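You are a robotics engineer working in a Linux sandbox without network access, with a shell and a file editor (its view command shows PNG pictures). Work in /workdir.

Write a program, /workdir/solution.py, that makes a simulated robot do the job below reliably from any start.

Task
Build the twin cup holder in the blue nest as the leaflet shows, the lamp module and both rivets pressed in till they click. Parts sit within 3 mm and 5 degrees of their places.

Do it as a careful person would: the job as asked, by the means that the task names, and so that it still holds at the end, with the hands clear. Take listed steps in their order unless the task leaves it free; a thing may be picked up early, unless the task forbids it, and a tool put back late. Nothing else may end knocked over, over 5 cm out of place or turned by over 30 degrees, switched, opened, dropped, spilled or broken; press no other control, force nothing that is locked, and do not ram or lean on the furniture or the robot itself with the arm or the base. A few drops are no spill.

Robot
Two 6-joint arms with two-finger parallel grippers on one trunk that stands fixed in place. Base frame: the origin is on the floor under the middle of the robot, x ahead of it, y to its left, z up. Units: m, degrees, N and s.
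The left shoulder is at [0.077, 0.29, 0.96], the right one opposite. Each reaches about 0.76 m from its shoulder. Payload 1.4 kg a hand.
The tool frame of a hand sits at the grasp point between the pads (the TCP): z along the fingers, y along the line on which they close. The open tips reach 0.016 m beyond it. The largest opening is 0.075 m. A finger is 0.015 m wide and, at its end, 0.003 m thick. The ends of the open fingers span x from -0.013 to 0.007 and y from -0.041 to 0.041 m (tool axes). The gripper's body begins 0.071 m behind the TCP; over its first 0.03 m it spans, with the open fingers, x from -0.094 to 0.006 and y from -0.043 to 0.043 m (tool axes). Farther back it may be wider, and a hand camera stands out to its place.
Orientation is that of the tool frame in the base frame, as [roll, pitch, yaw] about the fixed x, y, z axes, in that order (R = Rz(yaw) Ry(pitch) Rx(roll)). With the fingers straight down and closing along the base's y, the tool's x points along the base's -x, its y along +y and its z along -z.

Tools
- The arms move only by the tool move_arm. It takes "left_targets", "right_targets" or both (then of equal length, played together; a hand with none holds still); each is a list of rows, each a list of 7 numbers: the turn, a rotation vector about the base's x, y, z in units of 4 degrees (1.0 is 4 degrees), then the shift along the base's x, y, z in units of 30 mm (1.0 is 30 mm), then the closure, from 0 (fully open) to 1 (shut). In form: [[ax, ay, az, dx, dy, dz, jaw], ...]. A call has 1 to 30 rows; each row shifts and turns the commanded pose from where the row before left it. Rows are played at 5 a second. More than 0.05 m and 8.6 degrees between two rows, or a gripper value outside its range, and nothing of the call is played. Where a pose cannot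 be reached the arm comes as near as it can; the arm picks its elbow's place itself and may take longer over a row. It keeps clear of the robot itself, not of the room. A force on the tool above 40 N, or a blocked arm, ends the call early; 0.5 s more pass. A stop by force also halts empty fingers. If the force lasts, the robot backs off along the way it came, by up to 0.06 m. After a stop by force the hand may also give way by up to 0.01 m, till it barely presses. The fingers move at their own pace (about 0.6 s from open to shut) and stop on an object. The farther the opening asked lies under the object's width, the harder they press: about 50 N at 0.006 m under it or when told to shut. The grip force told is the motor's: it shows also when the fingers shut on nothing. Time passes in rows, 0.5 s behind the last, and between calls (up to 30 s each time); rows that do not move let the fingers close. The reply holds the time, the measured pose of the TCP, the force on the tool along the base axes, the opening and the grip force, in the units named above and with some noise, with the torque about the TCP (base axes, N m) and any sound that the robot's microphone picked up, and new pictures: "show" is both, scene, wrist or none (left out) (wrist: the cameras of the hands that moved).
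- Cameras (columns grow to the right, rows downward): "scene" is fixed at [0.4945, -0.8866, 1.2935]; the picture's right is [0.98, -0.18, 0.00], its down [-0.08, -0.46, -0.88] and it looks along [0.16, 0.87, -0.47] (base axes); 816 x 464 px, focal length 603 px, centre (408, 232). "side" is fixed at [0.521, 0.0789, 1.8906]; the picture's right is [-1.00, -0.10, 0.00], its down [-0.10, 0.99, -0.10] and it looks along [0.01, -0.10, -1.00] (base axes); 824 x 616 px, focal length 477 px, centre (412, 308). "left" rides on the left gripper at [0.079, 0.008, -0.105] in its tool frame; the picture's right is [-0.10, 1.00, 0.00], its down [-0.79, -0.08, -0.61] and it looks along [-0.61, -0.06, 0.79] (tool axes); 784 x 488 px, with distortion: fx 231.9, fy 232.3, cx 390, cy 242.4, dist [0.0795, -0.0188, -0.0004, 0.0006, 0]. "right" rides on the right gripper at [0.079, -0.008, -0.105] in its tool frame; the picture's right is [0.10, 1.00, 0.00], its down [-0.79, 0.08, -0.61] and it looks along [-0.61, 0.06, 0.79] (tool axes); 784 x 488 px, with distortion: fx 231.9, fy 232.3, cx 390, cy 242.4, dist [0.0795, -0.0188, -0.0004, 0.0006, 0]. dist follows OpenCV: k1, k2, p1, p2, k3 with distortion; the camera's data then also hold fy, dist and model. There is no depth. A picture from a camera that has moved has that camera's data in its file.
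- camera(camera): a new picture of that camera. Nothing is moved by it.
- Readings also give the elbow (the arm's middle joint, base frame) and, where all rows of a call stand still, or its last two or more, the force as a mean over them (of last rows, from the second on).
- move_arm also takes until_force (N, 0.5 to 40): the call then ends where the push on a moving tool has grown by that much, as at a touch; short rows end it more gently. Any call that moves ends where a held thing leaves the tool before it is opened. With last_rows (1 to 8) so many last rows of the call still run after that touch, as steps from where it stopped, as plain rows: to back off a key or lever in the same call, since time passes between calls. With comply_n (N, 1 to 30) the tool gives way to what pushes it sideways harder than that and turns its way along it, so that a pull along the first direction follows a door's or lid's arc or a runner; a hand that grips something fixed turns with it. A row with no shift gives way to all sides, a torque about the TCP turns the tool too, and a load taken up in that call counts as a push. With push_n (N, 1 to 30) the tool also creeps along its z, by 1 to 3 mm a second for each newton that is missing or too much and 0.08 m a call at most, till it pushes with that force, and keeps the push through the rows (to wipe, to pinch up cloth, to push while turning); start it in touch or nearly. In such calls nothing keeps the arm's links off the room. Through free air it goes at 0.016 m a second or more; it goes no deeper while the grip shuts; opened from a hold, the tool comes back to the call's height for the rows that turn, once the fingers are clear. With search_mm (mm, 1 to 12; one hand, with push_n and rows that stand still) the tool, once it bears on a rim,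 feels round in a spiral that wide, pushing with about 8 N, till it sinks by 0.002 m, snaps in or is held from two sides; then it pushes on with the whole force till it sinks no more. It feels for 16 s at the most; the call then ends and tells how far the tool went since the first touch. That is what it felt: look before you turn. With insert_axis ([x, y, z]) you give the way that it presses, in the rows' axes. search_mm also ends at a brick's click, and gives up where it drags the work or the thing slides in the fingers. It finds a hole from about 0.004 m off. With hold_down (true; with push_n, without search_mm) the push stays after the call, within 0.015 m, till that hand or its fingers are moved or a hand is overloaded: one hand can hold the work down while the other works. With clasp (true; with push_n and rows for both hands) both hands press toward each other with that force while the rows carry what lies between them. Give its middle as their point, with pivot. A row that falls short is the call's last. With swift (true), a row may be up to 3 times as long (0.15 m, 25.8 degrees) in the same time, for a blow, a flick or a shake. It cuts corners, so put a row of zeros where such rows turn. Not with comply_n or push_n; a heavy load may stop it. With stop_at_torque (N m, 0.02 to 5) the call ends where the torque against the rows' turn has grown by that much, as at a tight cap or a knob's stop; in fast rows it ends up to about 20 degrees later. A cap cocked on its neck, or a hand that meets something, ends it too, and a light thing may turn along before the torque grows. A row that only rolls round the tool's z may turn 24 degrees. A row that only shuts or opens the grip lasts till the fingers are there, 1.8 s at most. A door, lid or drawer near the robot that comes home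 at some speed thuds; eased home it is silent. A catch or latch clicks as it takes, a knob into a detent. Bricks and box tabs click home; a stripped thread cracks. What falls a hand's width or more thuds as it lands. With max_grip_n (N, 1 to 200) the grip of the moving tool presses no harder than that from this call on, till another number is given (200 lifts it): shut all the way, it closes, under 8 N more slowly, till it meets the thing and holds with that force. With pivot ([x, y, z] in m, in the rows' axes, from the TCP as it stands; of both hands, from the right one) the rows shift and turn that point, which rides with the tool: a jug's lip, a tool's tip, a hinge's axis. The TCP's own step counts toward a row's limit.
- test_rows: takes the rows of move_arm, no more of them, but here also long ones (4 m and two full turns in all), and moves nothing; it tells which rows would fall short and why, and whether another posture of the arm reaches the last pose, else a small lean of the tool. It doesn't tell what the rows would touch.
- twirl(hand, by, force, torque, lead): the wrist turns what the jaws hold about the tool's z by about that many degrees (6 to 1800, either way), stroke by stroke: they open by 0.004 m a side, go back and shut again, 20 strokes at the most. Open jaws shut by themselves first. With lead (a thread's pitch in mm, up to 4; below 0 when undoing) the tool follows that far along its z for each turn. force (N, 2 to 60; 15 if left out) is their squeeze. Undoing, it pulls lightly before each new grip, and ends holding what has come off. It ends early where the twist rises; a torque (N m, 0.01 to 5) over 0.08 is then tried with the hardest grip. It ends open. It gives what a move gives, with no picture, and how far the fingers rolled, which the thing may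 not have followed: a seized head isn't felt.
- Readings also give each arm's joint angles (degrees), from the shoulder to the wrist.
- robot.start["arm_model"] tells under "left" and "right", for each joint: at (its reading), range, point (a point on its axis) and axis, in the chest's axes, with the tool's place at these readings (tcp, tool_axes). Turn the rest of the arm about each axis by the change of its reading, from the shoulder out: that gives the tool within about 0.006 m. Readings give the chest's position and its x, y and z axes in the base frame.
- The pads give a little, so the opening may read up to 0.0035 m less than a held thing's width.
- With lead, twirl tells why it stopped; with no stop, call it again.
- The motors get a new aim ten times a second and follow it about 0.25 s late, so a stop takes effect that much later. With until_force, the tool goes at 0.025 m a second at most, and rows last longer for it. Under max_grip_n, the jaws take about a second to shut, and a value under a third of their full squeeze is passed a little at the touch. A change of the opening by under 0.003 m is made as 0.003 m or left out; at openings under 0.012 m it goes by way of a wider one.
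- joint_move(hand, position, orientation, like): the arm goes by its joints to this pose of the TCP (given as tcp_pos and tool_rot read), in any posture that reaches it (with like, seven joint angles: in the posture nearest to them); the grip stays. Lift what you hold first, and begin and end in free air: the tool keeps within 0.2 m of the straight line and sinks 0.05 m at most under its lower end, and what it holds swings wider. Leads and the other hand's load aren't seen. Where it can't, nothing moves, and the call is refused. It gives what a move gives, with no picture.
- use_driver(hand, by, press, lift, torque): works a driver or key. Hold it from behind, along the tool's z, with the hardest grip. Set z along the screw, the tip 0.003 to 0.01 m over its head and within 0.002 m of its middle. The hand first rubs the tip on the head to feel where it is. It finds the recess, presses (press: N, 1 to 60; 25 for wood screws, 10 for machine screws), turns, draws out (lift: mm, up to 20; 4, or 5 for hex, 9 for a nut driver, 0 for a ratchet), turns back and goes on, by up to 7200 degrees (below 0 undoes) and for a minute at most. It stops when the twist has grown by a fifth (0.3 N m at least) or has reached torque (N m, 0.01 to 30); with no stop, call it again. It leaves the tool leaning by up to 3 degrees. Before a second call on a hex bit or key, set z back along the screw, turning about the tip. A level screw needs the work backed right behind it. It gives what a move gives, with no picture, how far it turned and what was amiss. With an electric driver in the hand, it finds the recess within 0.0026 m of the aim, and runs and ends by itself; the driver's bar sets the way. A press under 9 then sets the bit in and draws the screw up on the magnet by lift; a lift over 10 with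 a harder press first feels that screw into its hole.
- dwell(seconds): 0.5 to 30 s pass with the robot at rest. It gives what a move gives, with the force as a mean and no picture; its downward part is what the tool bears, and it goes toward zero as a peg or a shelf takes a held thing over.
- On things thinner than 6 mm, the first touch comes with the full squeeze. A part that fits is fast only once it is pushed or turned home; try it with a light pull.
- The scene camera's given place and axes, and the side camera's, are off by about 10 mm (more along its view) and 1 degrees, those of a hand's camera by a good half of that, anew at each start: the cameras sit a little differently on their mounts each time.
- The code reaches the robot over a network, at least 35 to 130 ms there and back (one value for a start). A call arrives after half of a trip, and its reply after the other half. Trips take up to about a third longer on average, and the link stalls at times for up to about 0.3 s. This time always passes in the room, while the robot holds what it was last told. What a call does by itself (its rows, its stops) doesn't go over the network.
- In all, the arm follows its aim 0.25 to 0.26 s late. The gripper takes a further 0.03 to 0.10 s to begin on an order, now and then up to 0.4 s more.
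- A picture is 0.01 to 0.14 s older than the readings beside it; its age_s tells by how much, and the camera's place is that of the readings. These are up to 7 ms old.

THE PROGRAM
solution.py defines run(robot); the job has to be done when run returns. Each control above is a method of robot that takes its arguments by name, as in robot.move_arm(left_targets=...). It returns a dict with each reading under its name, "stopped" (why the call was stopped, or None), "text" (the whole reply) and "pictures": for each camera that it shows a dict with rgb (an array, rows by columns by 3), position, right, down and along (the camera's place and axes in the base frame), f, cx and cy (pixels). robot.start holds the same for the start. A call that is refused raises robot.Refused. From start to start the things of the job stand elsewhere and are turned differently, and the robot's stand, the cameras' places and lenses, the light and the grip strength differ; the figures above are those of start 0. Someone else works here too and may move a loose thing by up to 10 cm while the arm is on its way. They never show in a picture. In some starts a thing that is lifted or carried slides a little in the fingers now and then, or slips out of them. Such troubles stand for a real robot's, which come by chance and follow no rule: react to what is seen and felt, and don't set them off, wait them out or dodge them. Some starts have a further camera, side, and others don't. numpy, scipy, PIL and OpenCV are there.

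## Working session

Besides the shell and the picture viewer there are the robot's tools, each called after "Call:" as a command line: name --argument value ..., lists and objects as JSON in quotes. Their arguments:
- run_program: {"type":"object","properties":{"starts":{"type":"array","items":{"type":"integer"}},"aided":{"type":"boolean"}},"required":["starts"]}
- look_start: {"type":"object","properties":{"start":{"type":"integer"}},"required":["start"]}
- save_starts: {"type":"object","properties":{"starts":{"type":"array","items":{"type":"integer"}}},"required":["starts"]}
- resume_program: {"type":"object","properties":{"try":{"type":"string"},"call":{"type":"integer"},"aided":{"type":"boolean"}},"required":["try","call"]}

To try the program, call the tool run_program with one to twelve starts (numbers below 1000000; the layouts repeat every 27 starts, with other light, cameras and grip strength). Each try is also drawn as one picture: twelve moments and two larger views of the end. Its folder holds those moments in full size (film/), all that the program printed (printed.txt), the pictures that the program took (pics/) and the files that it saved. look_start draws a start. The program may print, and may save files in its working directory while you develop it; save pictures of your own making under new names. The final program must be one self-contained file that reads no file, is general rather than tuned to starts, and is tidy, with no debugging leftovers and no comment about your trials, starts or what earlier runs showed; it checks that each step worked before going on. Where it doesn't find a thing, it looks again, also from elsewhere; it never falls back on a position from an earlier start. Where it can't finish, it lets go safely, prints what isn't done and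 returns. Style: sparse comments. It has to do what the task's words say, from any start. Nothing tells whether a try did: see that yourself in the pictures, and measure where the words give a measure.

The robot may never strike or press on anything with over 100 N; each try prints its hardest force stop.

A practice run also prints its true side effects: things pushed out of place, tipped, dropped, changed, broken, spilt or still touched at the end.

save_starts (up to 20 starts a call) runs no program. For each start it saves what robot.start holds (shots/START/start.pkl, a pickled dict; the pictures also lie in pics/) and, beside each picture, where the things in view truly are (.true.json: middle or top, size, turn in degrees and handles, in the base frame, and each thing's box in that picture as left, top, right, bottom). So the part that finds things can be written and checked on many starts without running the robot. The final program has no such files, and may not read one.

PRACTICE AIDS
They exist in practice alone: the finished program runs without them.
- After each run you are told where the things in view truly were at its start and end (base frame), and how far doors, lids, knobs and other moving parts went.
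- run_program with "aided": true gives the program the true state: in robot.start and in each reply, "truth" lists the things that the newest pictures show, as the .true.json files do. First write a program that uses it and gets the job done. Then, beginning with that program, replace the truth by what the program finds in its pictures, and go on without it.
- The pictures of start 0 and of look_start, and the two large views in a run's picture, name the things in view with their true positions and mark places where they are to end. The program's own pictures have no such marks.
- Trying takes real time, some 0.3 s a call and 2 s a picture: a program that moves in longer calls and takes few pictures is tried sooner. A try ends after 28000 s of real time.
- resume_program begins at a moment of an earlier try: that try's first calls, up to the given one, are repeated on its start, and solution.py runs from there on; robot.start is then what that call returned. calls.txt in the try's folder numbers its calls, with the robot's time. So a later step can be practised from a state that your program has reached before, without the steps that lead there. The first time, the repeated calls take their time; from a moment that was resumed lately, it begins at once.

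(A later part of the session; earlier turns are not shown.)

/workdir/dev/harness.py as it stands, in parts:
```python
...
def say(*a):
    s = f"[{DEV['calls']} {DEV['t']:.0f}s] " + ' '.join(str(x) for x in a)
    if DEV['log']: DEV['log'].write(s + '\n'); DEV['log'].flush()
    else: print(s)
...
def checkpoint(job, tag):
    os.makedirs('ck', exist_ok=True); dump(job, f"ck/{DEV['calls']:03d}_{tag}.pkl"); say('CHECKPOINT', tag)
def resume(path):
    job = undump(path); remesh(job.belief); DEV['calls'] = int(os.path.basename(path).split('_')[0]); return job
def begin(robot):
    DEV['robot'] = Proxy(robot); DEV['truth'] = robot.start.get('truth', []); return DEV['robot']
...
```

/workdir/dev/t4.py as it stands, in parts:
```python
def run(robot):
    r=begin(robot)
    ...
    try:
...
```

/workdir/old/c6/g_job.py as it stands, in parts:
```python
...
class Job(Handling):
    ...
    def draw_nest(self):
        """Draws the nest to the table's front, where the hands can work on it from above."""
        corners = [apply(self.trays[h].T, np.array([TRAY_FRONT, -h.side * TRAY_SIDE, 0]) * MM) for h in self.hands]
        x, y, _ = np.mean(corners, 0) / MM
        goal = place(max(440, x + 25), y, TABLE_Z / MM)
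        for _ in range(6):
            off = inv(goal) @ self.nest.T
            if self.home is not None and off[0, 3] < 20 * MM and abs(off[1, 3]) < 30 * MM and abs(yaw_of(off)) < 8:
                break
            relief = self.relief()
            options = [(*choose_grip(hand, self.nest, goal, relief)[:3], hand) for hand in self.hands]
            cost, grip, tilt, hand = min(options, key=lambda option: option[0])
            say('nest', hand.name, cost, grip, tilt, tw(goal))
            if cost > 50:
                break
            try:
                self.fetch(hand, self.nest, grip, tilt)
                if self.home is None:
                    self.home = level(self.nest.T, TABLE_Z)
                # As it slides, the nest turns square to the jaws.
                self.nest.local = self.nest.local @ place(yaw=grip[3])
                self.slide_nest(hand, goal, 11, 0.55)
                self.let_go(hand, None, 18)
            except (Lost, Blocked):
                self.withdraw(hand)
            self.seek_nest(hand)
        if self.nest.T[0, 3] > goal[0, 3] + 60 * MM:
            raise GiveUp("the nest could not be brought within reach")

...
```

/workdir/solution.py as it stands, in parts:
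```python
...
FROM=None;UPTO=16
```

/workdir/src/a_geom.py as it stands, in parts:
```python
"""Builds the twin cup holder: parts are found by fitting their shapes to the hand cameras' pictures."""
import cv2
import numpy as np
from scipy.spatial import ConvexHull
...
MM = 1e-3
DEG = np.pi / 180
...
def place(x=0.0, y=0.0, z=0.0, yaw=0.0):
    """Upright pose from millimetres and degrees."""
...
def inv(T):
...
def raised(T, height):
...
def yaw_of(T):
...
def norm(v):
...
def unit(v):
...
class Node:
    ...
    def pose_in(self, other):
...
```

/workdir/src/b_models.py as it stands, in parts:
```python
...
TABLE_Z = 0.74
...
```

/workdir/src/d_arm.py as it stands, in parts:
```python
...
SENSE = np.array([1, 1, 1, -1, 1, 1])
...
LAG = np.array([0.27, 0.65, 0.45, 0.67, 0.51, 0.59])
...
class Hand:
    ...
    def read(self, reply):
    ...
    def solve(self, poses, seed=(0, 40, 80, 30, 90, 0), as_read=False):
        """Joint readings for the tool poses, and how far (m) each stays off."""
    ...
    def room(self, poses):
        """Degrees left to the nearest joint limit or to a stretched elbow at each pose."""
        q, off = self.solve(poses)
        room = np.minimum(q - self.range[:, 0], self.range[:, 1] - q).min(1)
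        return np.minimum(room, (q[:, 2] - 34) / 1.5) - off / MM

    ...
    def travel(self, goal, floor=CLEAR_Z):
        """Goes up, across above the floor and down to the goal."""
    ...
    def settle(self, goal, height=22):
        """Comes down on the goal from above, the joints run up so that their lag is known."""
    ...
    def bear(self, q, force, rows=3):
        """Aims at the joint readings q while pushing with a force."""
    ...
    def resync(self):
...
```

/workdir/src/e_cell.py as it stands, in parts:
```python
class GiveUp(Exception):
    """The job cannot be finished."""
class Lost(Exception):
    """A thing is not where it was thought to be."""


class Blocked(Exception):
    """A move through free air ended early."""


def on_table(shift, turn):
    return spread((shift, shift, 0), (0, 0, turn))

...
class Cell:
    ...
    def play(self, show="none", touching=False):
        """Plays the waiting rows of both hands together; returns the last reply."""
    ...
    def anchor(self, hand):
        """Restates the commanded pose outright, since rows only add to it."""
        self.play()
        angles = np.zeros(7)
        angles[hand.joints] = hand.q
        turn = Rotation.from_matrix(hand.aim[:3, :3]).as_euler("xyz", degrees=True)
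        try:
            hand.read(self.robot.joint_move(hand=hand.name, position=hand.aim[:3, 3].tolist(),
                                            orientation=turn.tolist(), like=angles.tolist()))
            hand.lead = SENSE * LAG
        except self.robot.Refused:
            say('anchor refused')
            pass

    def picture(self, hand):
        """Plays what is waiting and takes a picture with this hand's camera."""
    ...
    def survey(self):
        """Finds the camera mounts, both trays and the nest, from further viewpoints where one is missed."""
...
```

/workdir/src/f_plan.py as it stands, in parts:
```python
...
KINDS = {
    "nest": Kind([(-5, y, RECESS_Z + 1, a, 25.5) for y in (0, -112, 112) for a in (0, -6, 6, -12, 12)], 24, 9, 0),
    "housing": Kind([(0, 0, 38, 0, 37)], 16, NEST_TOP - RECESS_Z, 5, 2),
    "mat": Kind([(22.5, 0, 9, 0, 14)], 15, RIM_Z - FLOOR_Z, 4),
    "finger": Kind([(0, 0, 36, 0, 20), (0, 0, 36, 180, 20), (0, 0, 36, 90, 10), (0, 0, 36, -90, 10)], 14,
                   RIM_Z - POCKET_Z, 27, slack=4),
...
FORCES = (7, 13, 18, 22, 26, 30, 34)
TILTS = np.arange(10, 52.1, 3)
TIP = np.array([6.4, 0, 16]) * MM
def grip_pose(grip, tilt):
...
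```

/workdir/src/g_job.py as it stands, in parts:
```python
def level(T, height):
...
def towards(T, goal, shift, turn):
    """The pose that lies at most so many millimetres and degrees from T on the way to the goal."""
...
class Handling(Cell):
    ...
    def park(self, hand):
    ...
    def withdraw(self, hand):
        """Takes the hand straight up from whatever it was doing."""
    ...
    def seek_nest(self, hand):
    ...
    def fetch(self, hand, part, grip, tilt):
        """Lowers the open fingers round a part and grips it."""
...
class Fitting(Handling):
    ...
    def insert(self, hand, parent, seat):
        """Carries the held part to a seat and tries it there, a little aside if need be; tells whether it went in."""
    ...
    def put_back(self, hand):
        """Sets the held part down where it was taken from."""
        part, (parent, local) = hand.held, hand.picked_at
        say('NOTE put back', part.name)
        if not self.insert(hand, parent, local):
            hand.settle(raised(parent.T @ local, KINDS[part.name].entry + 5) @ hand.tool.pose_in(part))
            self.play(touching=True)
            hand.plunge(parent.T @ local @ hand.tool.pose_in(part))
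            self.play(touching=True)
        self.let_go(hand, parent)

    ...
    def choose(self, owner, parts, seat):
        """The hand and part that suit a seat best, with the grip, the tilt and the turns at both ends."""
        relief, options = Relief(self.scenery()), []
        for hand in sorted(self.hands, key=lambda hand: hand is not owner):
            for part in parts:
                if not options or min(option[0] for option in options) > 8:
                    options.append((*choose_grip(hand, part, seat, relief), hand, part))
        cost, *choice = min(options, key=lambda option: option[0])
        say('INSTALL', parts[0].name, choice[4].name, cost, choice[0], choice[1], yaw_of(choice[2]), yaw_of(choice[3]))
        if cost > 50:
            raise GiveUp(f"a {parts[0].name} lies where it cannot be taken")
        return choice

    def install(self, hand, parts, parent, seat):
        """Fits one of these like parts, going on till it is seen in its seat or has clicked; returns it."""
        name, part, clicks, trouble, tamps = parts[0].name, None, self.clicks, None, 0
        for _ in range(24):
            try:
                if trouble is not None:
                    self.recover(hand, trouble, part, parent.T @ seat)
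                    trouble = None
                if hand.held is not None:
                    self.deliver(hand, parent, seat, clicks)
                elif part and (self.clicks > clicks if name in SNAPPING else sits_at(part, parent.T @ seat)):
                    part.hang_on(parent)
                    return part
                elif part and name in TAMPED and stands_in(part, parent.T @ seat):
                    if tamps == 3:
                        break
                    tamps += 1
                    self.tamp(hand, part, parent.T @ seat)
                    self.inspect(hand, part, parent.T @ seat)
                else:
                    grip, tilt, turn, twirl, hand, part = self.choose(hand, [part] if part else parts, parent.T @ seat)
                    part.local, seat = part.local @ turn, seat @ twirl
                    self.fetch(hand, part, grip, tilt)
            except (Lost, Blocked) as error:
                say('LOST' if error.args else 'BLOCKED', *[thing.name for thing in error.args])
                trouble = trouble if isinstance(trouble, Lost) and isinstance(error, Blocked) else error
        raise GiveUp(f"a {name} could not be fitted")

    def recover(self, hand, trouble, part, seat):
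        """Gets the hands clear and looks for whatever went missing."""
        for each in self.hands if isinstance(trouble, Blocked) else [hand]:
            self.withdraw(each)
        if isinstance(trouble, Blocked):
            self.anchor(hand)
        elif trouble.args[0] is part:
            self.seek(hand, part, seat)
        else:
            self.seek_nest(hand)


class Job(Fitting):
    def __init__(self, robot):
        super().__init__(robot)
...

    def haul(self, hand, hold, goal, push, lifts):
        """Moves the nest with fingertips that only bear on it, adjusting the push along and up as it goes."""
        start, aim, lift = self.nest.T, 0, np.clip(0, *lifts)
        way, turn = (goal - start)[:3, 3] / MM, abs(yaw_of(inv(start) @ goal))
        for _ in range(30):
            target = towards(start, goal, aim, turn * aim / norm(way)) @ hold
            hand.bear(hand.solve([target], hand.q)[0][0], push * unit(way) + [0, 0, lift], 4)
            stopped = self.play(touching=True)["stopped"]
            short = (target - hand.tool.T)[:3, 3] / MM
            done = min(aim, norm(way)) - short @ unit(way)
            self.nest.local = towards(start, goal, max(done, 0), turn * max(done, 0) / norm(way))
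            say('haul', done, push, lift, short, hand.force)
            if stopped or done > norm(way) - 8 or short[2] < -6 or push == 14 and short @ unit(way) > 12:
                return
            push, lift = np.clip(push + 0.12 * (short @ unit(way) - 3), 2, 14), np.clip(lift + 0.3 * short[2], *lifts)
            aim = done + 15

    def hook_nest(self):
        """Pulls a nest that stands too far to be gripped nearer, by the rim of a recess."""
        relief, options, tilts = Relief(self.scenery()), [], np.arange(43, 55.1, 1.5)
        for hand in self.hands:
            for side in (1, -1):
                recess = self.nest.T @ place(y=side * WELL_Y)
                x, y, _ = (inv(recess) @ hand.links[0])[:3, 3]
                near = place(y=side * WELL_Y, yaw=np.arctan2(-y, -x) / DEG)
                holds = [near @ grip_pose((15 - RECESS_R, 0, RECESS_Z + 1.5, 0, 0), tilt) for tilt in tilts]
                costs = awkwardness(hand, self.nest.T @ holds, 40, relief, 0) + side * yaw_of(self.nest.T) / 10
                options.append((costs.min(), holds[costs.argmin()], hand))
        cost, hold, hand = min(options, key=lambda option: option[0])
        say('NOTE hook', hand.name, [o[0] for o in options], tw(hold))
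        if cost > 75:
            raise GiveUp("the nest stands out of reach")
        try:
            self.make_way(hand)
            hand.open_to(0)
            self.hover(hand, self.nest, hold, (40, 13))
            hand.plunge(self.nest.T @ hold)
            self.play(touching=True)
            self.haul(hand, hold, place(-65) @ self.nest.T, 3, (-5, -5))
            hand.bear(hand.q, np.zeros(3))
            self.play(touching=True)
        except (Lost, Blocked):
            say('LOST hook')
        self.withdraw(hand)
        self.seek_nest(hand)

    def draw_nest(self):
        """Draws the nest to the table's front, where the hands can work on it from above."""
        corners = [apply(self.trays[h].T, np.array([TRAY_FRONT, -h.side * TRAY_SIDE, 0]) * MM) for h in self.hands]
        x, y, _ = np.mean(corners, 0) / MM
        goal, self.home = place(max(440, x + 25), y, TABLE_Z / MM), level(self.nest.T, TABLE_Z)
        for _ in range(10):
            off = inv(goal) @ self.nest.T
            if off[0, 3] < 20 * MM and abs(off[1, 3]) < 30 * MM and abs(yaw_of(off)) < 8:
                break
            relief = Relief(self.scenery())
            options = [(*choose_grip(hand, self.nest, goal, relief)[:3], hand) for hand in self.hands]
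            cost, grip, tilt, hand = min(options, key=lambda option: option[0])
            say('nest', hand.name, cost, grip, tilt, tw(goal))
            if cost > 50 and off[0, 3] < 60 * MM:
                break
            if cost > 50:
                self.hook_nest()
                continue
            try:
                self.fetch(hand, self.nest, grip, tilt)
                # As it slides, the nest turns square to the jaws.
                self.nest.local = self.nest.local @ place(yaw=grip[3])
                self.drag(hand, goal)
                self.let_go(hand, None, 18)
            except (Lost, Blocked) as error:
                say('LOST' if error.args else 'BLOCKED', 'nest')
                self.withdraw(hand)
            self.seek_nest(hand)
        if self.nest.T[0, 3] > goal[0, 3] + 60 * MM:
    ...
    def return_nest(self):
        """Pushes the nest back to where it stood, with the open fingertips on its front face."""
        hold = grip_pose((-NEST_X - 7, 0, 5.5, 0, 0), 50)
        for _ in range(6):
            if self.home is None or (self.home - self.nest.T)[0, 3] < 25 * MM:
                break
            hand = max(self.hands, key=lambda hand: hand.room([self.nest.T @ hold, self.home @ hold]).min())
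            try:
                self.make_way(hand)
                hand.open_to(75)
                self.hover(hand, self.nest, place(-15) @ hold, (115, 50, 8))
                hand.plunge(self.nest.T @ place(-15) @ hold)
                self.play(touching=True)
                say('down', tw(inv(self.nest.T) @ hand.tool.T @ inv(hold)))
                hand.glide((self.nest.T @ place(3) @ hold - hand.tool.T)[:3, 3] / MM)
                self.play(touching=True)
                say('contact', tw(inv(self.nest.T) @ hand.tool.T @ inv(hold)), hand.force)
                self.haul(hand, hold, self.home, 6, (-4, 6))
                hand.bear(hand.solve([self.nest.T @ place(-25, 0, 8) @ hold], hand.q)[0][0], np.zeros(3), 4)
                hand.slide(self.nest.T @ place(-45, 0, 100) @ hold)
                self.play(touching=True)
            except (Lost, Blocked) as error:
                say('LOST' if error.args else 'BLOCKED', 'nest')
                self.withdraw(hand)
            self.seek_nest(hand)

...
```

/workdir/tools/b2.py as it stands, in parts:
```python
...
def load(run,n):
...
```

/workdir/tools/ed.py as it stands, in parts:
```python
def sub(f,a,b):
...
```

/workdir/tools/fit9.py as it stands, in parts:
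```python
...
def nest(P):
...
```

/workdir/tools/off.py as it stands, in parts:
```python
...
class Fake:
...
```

```bash
cd /workdir && ls runs/027_start23 runs/027_start23/ck; head -c 1500 runs/027_start23/calls.txt; cat tools/b2.py; grep -l "arm was blocked" runs/*/log.txt
```

```text
runs/027_start23:
calls.txt
ck
film
film.png
fit
log.txt
pics
printed.txt
solution.py
truth.txt

runs/027_start23/ck:
006_survey.pkl
1 2.4 s move_arm
2 3.1 s move_arm
3 5.6 s move_arm
4 8.3 s move_arm
5 9.0 s move_arm
6 10.5 s move_arm
7 13.0 s move_arm
8 13.8 s joint_move
9 18.0 s move_arm
10 20.6 s move_arm
11 22.2 s move_arm
12 23.6 s move_arm
13 24.9 s move_arm
14 26.3 s move_arm
15 27.7 s move_arm
16 29.6 s move_arm
17 30.7 s move_arm
18 34.7 s move_arm
19 35.5 s joint_move
20 37.5 s move_arm
exec(open('/workdir/tools/off.py').read())
import re
def load(run,n):
    d=f'/workdir/runs/{run}'
    b,view,wanted,a,k=undump(f'{d}/fit/{n:03d}.pkl');remesh(b)
    f=[p for p in sorted(glob.glob(d+'/pics/*.png')) if '/000_' not in p][list(fits(run)).index(view.call)]
    view.rgb=cv2.imread(f)[:,:,::-1].copy();view.image=cv2.GaussianBlur(view.rgb.astype(np.float32),(0,0),0.6)
    return b,view,wanted,a,k
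def fits(run):
    "call -> list of (fit no, line)"
    out={}
    for l in open(f'/workdir/runs/{run}/log.txt'):
        m=re.match(r'\[(\d+) .*\] fit (\d+) \S+ ?(.*)',l)
        if m: out.setdefault(int(m[1]),[]).append((int(m[2]),m[3]))
    return out
def zoom(view,b,body,half=40,k=6,o=None):
    c=view.project(apply(inv(view.node.T)@body.T,body.mesh.V));x,y=((c.min(0)+c.max(0))/2).astype(int)
    im=(255*(view.rgb[:,:,::-1]/255.)**.6).astype(np.uint8)
    im=cv2.resize(cv2.getRectSubPix(im,(2*half+1,2*half+1),(float(x),float(y))),None,fx=k,fy=k,interpolation=cv2.INTER_CUBIC)
    if o is None: o=Outline(view,b.bodies,[body],gap=2);o.match(1.5)
    ok=(o.quality>0.2)&(np.abs(o.residual())<1)
    for (u,v),q in zip(o.pixels(),ok): cv2.circle(im,(int((u-x+half+.5)*k*16-8),int((v-y+half+.5)*k*16-8)),20,(0,255,0) if q else (255,0,0),-1,cv2.LINE_AA,4)
    return im[::-1,::-1].copy()
runs/011_start2/log.txt
runs/012_start2/log.txt
runs/013_start2/log.txt
runs/021_start3/log.txt
runs/023_start21/log.txt
runs/025_start23/log.txt
runs/026_start16/log.txt
runs/026_start23/log.txt
runs/026_start24/log.txt
runs/026_start7/log.txt
runs/027_start23/log.txt
runs/027_start7/log.txt
```

```bash
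cd /workdir && grep -h "haul" runs/026_start16/log.txt runs/026_start7/log.txt | cut -c1-140 | head -40; grep -h "slide" runs/026_start7/log.txt | cut -c1-220 | tr -s ' '; grep -H "nest at" runs/02[1-6]*/log.txt | awk -F'[][]' '{print $1,$4}' | tr -s ' ' | awk '$2>520' ; grep -h "LOST nest" -A4 runs/02*/log.txt | grep "nest" | cut -c1-100 | grep -v fit
```

```text
[12 24s] haul -6.4355488851651765 4 -9 [-6.44 -1.99 -4.78] [ 0.   0.3 -0.8]
[64 150s] haul 2.020783460831166 6 0 [-1.49  3.68  0.4 ] [-6.2 -0.7  0.4]
[65 152s] haul 10.202626998271631 5.75750598470026 0.11880271078787974 [7.84 6.3  1.63] [-10.2  -3.    2.8]
[66 153s] haul 21.103594683211774 6.5756847602074044 0.6077211404151628 [ 5.26  7.41 -0.25] [-9.2 -0.4  1.5]
[67 154s] haul 32.714011465865255 7.0675686380145875 0.534162660880666 [4.66 8.14 0.16] [-10.8  -3.1   1.9]
[68 156s] haul 43.787472882758536 7.47431862409617 0.5807275258652211 [5.17 7.94 1.  ] [-11.5  -2.4   2.5]
[69 157s] haul 56.67814903569976 7.945503254068976 0.8808423434389034 [ 3.45  8.74 -1.66] [-10.4  -3.8   2.3]
[70 158s] haul 69.79012250158263 8.198622115716029 0.38354146604244743 [ 3.32  9.32 -0.02] [-12.2  -3.2   1.9]
[71 160s] haul 82.4771858867456 8.425185299810085 0.3762306155989492 [3.78 9.57 0.89] [-12.   -3.3   1.7]
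[72 161s] haul 97.68921168015555 8.702737693590528 0.6447274607009335 [ 0.87  7.18 -2.96] [-9.1 -1.3  2.1]
[73 162s] haul 110.97655983967704 8.677294598381335 -0.2437631718015476 [ 2.17  2.89 -5.22] [-15.   -4.1   3.9]
[74 164s] haul 131.10859381247056 8.882812819238758 -1.8099570505435758 [ -4.84   2.32 -13.77] [-14.6  -4.2   5.9]
[84 185s] haul 4.566678909859837 6 0 [-2.27  6.43  1.57] [-4.   3.7  1.5]
[85 186s] haul 18.830992766433422 5.4519985308168195 0.4714996785478265 [ 5.53 11.37  1.37] [-12.5  -3.8   2.5]
[86 188s] haul 32.04303823349144 5.54028086802799 0.881803978424911 [ 6.86 11.84  0.69] [-12.4  -2.8   2.9]
[87 189s] haul 45.85877892008377 5.754835411981029 1.0887823273687869 [ 6.75 13.14  0.3 ] [-11.6  -2.1   3.2]
[88 191s] haul 58.12413363983944 5.896946529589949 1.1802542970583474 [ 7.58 11.09  0.57] [-13.   -3.1   3.6]
[89 192s] haul 72.59536324291967 6.225103963219268 1.3514757618736217 [ 5.81 12.59 -0.22] [-13.1  -4.4   3. ]
[90 194s] haul 87.54906940831262 6.28855641084964 1.284427981858438 [ 5.52 14.5   0.53] [-11.7  -2.3   5.4]
[13 28s] haul -5.6273513682340015 4 -9 [-5.63 -2.25 -4.92] [ 1.5  0.1 -0.4]
[55 126s] haul 0.7843461447098037 6 0 [-0.74  1.79  1.06] [-6.5  0.1  1. ]
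[56 128s] haul 8.283994889728167 5.905878462634823 0.3189377365048318 [7.57 2.77 2.51] [-11.2  -2.5   1.4]
[57 129s] haul 20.762837368732203 6.80592061323262 1.0712434812776284 [ 2.57  1.97 -2.56] [-10.3  -3.2   0.6]
[58 130s] haul 30.408408380555798 7.108459515752135 0.3031540045157599 [ 5.42  2.76 -0.01] [-10.2  -3.1   1.5]
[59 132s] haul 41.776542433978754 7.750990994333304 0.2987632100678317 [ 3.74  4.14 -0.62] [-12.   -3.3   2.1]
[60 133s] haul 56.554690480809896 8.18681490792255 0.11251597059241947 [ 0.31  3.72 -2.67] [-7.8  2.2  0.3]
[61 134s] haul 67.77658776181165 8.213437142302812 -0.6874810876001614 [3.93 5.98 0.69] [-11.7  -3.    0.4]
[62 136s] haul 80.55560185734859 8.666809468582601 -0.4812504261062389 [ 2.37  5.96 -0.11] [-10.9  -3.3   2.4]
[63 137s] haul 93.40424957200028 8.93332777711817 -0.5143111644033471 [ 2.33  7.24 -0.11] [-12.7  -2.5   1.5]
[64 139s] haul 105.94729512874478 9.191490051359965 -0.546926274828885 [ 2.62  6.51 -0.2 ] [-13.3  -2.7   2. ]
[65 140s] haul 121.23433898083341 9.486324584550625 -0.6056285580484433 [-0.1   7.53 -1.64] [-9.1 -0.8  1.1]
[66 142s] haul 134.61325906959493 9.45187932229999 -1.097612683161564 [1.82 7.95 1.2 ] [-12.8  -4.4   2.3]
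[67 143s] haul 149.02202943813157 9.646408911648606 -0.737463967752916 [ 0.76  6.58 -1.27] [-7.4 -0.6 -1.4]
[68 144s] haul 164.5313568942788 9.71735646742421 -1.119741900820248 [-0.3   8.58 -0.37] [-15.5  -5.7   3.7]
[69 146s] haul 177.5869222105149 9.656237172686545 -1.2313430035293504 [2.17 9.19 1.07] [-14.   -3.2   1.6]
[70 147s] haul 192.67977905540766 9.889569334738212 -0.9110070212167809 [ 0.13  9.04 -1.12] [-17.8  -5.9   2.8]
[71 149s] haul 206.67442813554925 9.878426513351082 -1.2474509359312047 [-1.42  9.33  0.59] [-14.5  -3.    2.3]
[22 50s] slide [670.3 8.11 740. 0. 0. 8.97] 11 [ 0.09 0.94 0.44 -0.4 -0.56 -2.45] [-0.03 -0.84 -0. -1.1 0.04 1.44] [-7.3 -3.8 3.3]
[23 52s] slide [638.75 11.56 740. 0. 0. 6.83] 11.340401700369148 [ 2.39 -1.88 1.81 4.09 -2.42 -0.39] [-0.96 -0.38 -0.84 -0.49 -0.18 0.64] [11.5 1.8 -3.2]
[24 53s] slide [604.13 14.38 740. 0. 0. 5.23] 11.394341104886585 [ 2.21 -1.35 1.31 4.09 -2.28 -0.19] [-1. -0.13 -0.65 -0.17 0.19 0.23] [ 8.3 0. -2.5]
[25 55s] slide [568.27 16.06 740. 0. 0. 3.85] 11.326563279538199 [ 2.02 -1. 1.02 4.4 -2.16 -0.13] [-1.02 -0. -0.68 -0. 0.17 0.01] [ 9.9 2.7 -3.4]
[26 57s] slide [532.61 16.6 740. 0. 0. 2.26] 11.281425612874827 [ 1.81 -1.1 1.51 4.18 -2.27 -0.4 ] [-0.46 0.12 -0.26 0.16 0.16 -0.21] [ 7.7 -1.3 -0.8]
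[27 58s] slide [497.74 14.81 740. 0. 0. 1.08] 11.300073709018005 [ 1.79 -0.88 1.4 4.81 -1.7 -0.25] [-0.52 0.14 -0.36 0.18 0.06 -0.24] [10.9 4.8 -2.1]
[28 60s] slide [463.25 11.95 740. 0. 0. 0.11] 11.358274676904967 [ 1.49 -0.9 1.93 4.86 -1.43 -0.65] [-0.36 0.16 -0.24 0.21 0.07 -0.28] [ 8.4 3.5 -3.6]
runs/023_start15/log.txt: 549.77 -17.63 740. 0. 0. -5.99
runs/023_start17/log.txt: 569.92 -17.94 740. 0. 0. -1.59
runs/023_start18/log.txt: 594.87 -20.95 740. 0. 0. 9.47
runs/023_start19/log.txt: 567.19 -62.3 740. 0. 0. -1.5 
runs/023_start21/log.txt: 730.39 -53.21 740. 0. 0. -17.68
runs/023_start21/log.txt: 665.87 -55.21 740. 0. 0. -28.85
runs/023_start23/log.txt: 626.76 73.74 740. 0. 0. -0.45
runs/023_start23/log.txt: 651.32 73.72 740. 0. 0. 1.18
runs/023_start24/log.txt: 614.91 94.78 740. 0. 0. -3.58
runs/023_start24/log.txt: 624.49 94.42 740. 0. 0. -3.42
runs/024_start11/log.txt: 520.06 -8.63 740. 0. 0. -8.49
runs/024_start16/log.txt: 550.26 3.17 740. 0. 0. 9.12
runs/024_start16/log.txt: 643.29 13.06 740. 0. 0. 9.77
runs/024_start17/log.txt: 584.74 -16.46 740. 0. 0. 0.77
runs/024_start20/log.txt: 598.91 -58.96 740. 0. 0. -0.05
runs/024_start21/log.txt: 606.56 1.96 740. 0. 0. -5.77
runs/024_start23/log.txt: 638.78 71.08 740. 0. 0. -0.7 
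runs/024_start24/log.txt: 732.89 63.95 740. 0. 0. -19.19
runs/026_start16/log.txt: 650.93 -22.21 740. 0. 0. 7.26
runs/026_start16/log.txt: 578.99 -3.61 740. 0. 0. 2.11
runs/026_start16/log.txt: 642.48 1.72 740. 0. 0. 6.01
runs/026_start23/log.txt: 655.2 76.54 740. 0. 0. -1.9 
runs/026_start23/log.txt: 638.42 84.59 740. 0. 0. -0.39
runs/026_start24/log.txt: 639.3 96.03 740. 0. 0. -3.31
runs/026_start24/log.txt: 640.2 91.89 740. 0. 0. -3.42
runs/026_start7/log.txt: 669.98 6.19 740. 0. 0. 5.5 
runs/026_start7/log.txt: 667.5 15.02 740. 0. 0. 4.99
[23 54s] LOST nest
[9 19s] LOST nest
[30 65s] LOST nest
[20 42s] LOST nest
[50 122s] LOST nest
[10 22s] LOST nest
[13 29s] nest at [732.89  63.95 740.     0.     0.   -19.19]
[13 29s] nest right 90.23375739615688 (-5, -112, 9, 12, 25.5) 52.0 [463.32  93.45 740.     0.     0.
[58 139s] LOST nest
[61 146s] nest at [457.75   2.34 740.     0.     0.     0.22]
[65 157s] LOST nest
[68 166s] nest at [457.6    1.95 740.     0.     0.     0.17]
[72 178s] LOST nest
[75 184s] nest at [457.46   1.64 740.     0.     0.     0.12]
[79 195s] LOST nest
[82 203s] nest at [457.36   1.45 740.     0.     0.     0.1 ]
[86 214s] LOST nest
[89 223s] nest at [457.27   1.31 740.     0.     0.     0.08]
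[93 234s] LOST nest
[96 241s] nest at [457.2    1.25 740.     0.     0.     0.05]
```

```bash
cd /workdir && cat tools/off.py | head -30; python3 - <<'E'
import json,glob,re
rows=[]
for d in sorted(glob.glob('shots/*'),key=lambda s:int(s.split('/')[-1])):
    f=glob.glob(d+'/pics/*scene*.true.json')+glob.glob(d+'/*scene*.true.json')
    if not f: continue
    t=json.load(open(f[0]))
    t=t if isinstance(t,list) else t.get('things',t)
    for x in t:
        if 'nest' in x['name']: rows.append((d.split('/')[-1],[round(v*1000) for v in x['centre'][:2]],round(x['yaw']+90,1)))
print(rows)
E
grep -H "LOST nest" runs/02*/log.txt | head
```

```text
import sys,glob,os
__name__='offline'
for f in sorted(glob.glob('/workdir/src/*.py'))+['/workdir/dev/harness.py']: exec(compile(open(f).read(),f,'exec'))
DEV['save']=False
def start(n): return pickle.load(open(f'/workdir/shots/{n}/start.pkl','rb'))
def mont(ims,cols,w=None):
    if w: ims=[cv2.resize(i,(w,int(w*ims[0].shape[0]/ims[0].shape[1])),interpolation=cv2.INTER_AREA if w<i.shape[1] else cv2.INTER_CUBIC) for i in ims]
    ims=list(ims)
    while len(ims)%cols: ims.append(np.zeros_like(ims[0]))
    return np.vstack([np.hstack(ims[i:i+cols]) for i in range(0,len(ims),cols)])
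class Fake:
    Refused=Exception
    def __init__(s,n): s.start=start(n)
[('0', [648, 32], -4.0), ('1', [598, -3], 18.0), ('2', [681, 2], -16.0), ('3', [639, 32], 1.0), ('4', [616, 5], -8.0), ('5', [597, -4], 5.0), ('6', [597, -3], -12.0), ('7', [666, -4], 5.0), ('8', [640, 90], 0.0), ('9', [590, -60], 0.0), ('10', [640, 40], 0.0), ('11', [534, -16], -9.0), ('12', [692, 96], 8.0), ('13', [668, -13], -1.0), ('14', [603, -21], -3.0), ('15', [563, -6], -4.0), ('16', [647, -14], 8.0), ('17', [590, -10], 0.0), ('18', [613, -13], 11.0), ('19', [590, -60], 0.0), ('20', [590, -60], 0.0), ('21', [625, 0], -6.0), ('22', [641, 90], 3.0), ('23', [655, 82], -1.0), ('24', [644, 92], -3.0), ('25', [640, 29], 1.0), ('26', [640, 140], 0.0), ('27', [648, 32], -4.0), ('28', [598, -3], 18.0), ('29', [681, 2], -16.0)]
runs/021_start11/log.txt:[23 54s] LOST nest
runs/021_start3/log.txt:[9 19s] LOST nest
runs/021_start3/log.txt:[30 65s] LOST nest
runs/021_start7/log.txt:[20 42s] LOST nest
runs/021_start8/log.txt:[50 122s] LOST nest
runs/024_start24/log.txt:[10 22s] LOST nest
runs/024_start7/log.txt:[58 139s] LOST nest
runs/024_start7/log.txt:[65 157s] LOST nest
runs/024_start7/log.txt:[72 178s] LOST nest
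runs/024_start7/log.txt:[79 195s] LOST nest
```

```bash
cd /workdir && cat > tools/cov.py <<'E'
exec(open('/workdir/tools/off.py').read())
N=[([648,32],-4),([598,-3],18),([681,2],-16),([639,32],1),([616,5],-8),([597,-4],5),([597,-3],-12),([666,-4],5),([640,90],0),([590,-60],0),([640,40],0),([534,-16],-9),([692,96],8),([668,-13],-1),([603,-21],-3),([563,-6],-4),([647,-14],8),([590,-10],0),([613,-13],11),([590,-60],0),([590,-60],0),([625,0],-6),([641,90],3),([655,82],-1),([644,92],-3),([640,29],1),([640,140],0)]
c=Job(Fake(0))
rng=np.random.default_rng(0)
S=[]
for p,y in N:
    for k in range(12):
        a=rng.uniform(-60,60)*DEG;r=rng.uniform(60,100)
        S.append(place(p[0]+r*np.cos(a),p[1]+r*np.sin(a),740,y+rng.uniform(-20,20)))
S=np.array(S)
def cover(az,tilt,elb,xs=(-5,)):
    best=np.full(len(S),-99.)
    for h in c.hands:
        for y in (0,-112,112):
          for x in xs:
            for a in az:
                P=S@grip_pose((x,y,9,a,25),tilt)
                e=[]
                for P2 in (P,raised(P,50)):
                    q,off=h.solve(P2)
                    room=np.minimum(q-h.range[:,0],h.range[:,1]-q).min(1)
                    e.append(np.minimum(room,(q[:,2]-elb)/1.5)-off/MM)
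                best=np.maximum(best,np.minimum(*e))
    return (best>1).mean()
print(c.hands[0].range, [norm(l[:3,3]) for l in c.hands[0].links])
for az,t,e in (((0,-6,6,-12,12),52,34),((0,-12,12,-24,24),52,34),((0,-12,12,-24,24,-34,34),52,34),((0,-12,12),52,21),((0,-12,12,-24,24),52,21),((0,-12,12,-24,24),55,21),((0,-12,12,-24,24,-34,34),55,21)):
    print(az,t,e,cover(az,t,e))
E
python3 tools/cov.py
```

```text
[[-148.  173.]
 [ -88.  118.]
 [   2.  175.]
 [ -88.   88.]
 [   2.  178.]
 [-118.  118.]] [np.float64(0.9683725832550196), np.float64(0.045553265525097135), np.float64(0.2640058522078629), np.float64(0.25226537614187167), np.float64(0.08390214538377436), np.float64(0.052974333407792826), np.float64(0.1382051373864228)]
(0, -6, 6, -12, 12) 52 34 0.9074074074074074
(0, -12, 12, -24, 24) 52 34 0.9290123456790124
(0, -12, 12, -24, 24, -34, 34) 52 34 0.9290123456790124
(0, -12, 12) 52 21 0.9506172839506173
(0, -12, 12, -24, 24) 52 21 0.9567901234567902
(0, -12, 12, -24, 24) 55 21 0.9938271604938271
(0, -12, 12, -24, 24, -34, 34) 55 21 0.9938271604938271
```

```bash
cd /workdir && cat tools/ed.py && cp -r src old/c7 && python3 - <<'E'
exec(open('tools/ed.py').read())
import re
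s=open('src/g_job.py').read()
a=s.index('    def hook_nest(self):');b=s.index('    def draw_nest(self):')
s=s[:a]+s[b:]
a=s.index('    def haul(self');b=s.index('    def draw_nest(self):')
s=s[:a]+'''    def shove(self, hand, hold, goal):
        """Slides the nest with fingertips that only bear on it, adjusting the push along and up as it goes."""
        start, aim, push, lift = self.nest.T, 0, 6, 0
        way, turn = (goal - start)[:3, 3] / MM, abs(yaw_of(inv(start) @ goal))
        for _ in range(40):
            target = towards(start, goal, aim, turn * aim / norm(way)) @ hold
            hand.bear(hand.solve([target], hand.q)[0][0], push * unit(way) + [0, 0, lift], 4)
            stopped = self.play(touching=True)["stopped"]
            short = (target - hand.tool.T)[:3, 3] / MM
            done = min(aim, norm(way)) - short @ unit(way)
            self.nest.local = towards(start, goal, max(done, 0), turn * max(done, 0) / norm(way))
            say('haul', done, push, lift, short, hand.force)
            if stopped or done > norm(way) - 8 or short[2] < -6 or push == 14 and short @ unit(way) > 12:
                return
            push, lift = np.clip(push + 0.12 * (short @ unit(way) - 3), 2, 14), np.clip(lift + 0.3 * short[2], -4, 6)
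            aim = done + 15

'''+s[b:]
open('src/g_job.py','w').write(s)
sub('src/g_job.py','self.haul(hand, hold, self.home, 6, (-4, 6))','self.shove(hand, hold, self.home)')
sub('src/g_job.py','''        goal, self.home = place(max(440, x + 25), y, TABLE_Z / MM), level(self.nest.T, TABLE_Z)
        for _ in range(10):''','''        goal = place(max(440, x + 25), y, TABLE_Z / MM)
        for _ in range(8):''')
sub('src/g_job.py','''            if cost > 50 and off[0, 3] < 60 * MM:
                break
            if cost > 50:
                self.hook_nest()
                continue
            try:
                self.fetch(hand, self.nest, grip, tilt)
''','''            if cost > 50:
                break
            try:
                self.fetch(hand, self.nest, grip, tilt)
                if self.home is None:
                    self.home = level(self.nest.T, TABLE_Z)
''')
s=open('src/g_job.py').read()
s=s.replace('''            except (Lost, Blocked) as error:
                say('LOST' if error.args else 'BLOCKED', 'nest')
''','''            except (Lost, Blocked):
                say(why())
''').replace('''                say('LOST' if error.args else 'BLOCKED', *[thing.name for thing in error.args])
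''','''                say(why())
''')
open('src/g_job.py','w').write(s)
sub('src/g_job.py','''            self.seek_nest(hand)

    def steps(self):''','''            self.seek_nest(hand)
        if self.home is not None and norm((self.home - self.nest.T)[:2, 3]) > 45 * MM:
            raise GiveUp("the nest is not back in its place")

    def steps(self):''')
sub('src/g_job.py','''        if not self.insert(hand, parent, local):
            hand.settle(raised(parent.T @ local, KINDS[part.name].entry + 5) @ hand.tool.pose_in(part))
            self.play(touching=True)
''','''        try:
            placed = self.insert(hand, parent, local)
        except (Lost, Blocked):
            if hand.held is None:
                raise
            placed = False
        if not placed:
            over = raised(parent.T @ local, KINDS[part.name].entry + 5) @ hand.tool.pose_in(part)
            hand.travel(raised(over, 22))
            hand.settle(over)
            self.play(touching=True)
''')
open('src/g_job.py','a').write('''
    def build(self):
        self.survey()
        self.draw_nest()
        for step in self.steps():
            self.step(*step)

    def free_hands(self):
        for hand in self.hands:
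            if hand.held is not None:
                self.put_back(hand)
            self.withdraw(hand)

    def stand_clear(self):
        for hand in self.hands:
            self.park(hand)
        self.play(touching=True)


def run(robot):
    job, troubles = Job(robot), []
    for stage in (job.build, job.free_hands, job.return_nest, job.stand_clear):
        try:
            stage()
        except (GiveUp, Lost, Blocked, robot.Refused) as trouble:
            say('GIVEUP', repr(trouble))
            troubles.append(str(trouble))
            for hand in job.hands:
                hand.resync()
    missing = [name for _, name, _, _ in job.steps()[len(job.fitted):]]
    if missing:
        troubles.append("not fitted: " + ", ".join(missing))
    print("Not done: " + "; ".join(troubles) if troubles else "The cup holder is built.")
''')
sub('src/e_cell.py','''    """A thing is not where it was thought to be."""
''','''    """A thing is not where it was thought to be."""

    def __init__(self, thing):
        super().__init__(f"the {thing.name} was lost from view")
        self.thing = thing
''')
sub('src/e_cell.py','''    """A move through free air ended early."""
''','''    """A move through free air ended early."""

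    def __init__(self):
        super().__init__("an arm could not get where it was sent")
''')
sub('src/g_job.py','elif trouble.args[0] is part:','elif trouble.thing is part:')
sub('src/e_cell.py','''        try:
            hand.read(self.robot.joint_move(hand=hand.name, position=hand.aim[:3, 3].tolist(),
                                            orientation=turn.tolist(), like=angles.tolist()))
            hand.lead = SENSE * LAG
        except self.robot.Refused:
            say('anchor refused')
            pass
''','''        with suppress(self.robot.Refused):
            hand.read(self.robot.joint_move(hand=hand.name, position=hand.aim[:3, 3].tolist(),
                                            orientation=turn.tolist(), like=angles.tolist()))
            hand.lead = SENSE * LAG
''')
sub('src/a_geom.py','import cv2\n','from contextlib import suppress\n\nimport cv2\n')
sub('src/d_arm.py','(q[:, 2] - 34) / 1.5','(q[:, 2] - 26) / 2')
sub('src/f_plan.py','TILTS = np.arange(10, 52.1, 3)','TILTS = np.r_[10:53:3, 54]')
open('dev/harness.py','a').write('''def why():
    import sys
    e = sys.exc_info()[1]
    return 'LOST ' + e.thing.name if isinstance(e, Lost) else 'BLOCKED'
''')
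open('dev/t4.py','w').write('''_run=run
def run(robot):
    global Job
    r=begin(robot)
    if FROM:
        c = resume(FROM)
        for hand in c.hands: hand.read(robot.start)
    else:
        c=Job(r)
    def build():
        if not FROM: c.survey();checkpoint(c,'survey')
        if c.home is None:
            c.draw_nest();checkpoint(c,'drawn')
        for k,s in list(enumerate(c.steps()))[len(c.fitted):UPTO]:
            c.step(*s);checkpoint(c,f'{k}{s[1]}')
    if UPTO<16: return build()
    cls=Job
    class J:
        def __getattr__(s,n): return build if n=='build' else getattr(c,n)
    g=dict(globals());g['Job']=lambda r:J()
    type(_run)(_run.__code__,g)(r)
''')
E
./go.sh - 0 16 && python3 - <<'E'
exec(open('/workdir/tools/off.py').read())
c=Job(Fake(0));print(len(c.steps()),[s[1] for s in c.steps()])
E
```

```text
def sub(f,a,b):
    f='/workdir/'+f;s=open(f).read();assert s.count(a)==1,(f,a,s.count(a));open(f,'w').write(s.replace(a,b))
15 ['housing', 'mat', 'mat', 'finger', 'finger', 'finger', 'finger', 'finger', 'finger', 'lamp', 'ring', 'ring', 'plate', 'rivet', 'rivet']
```

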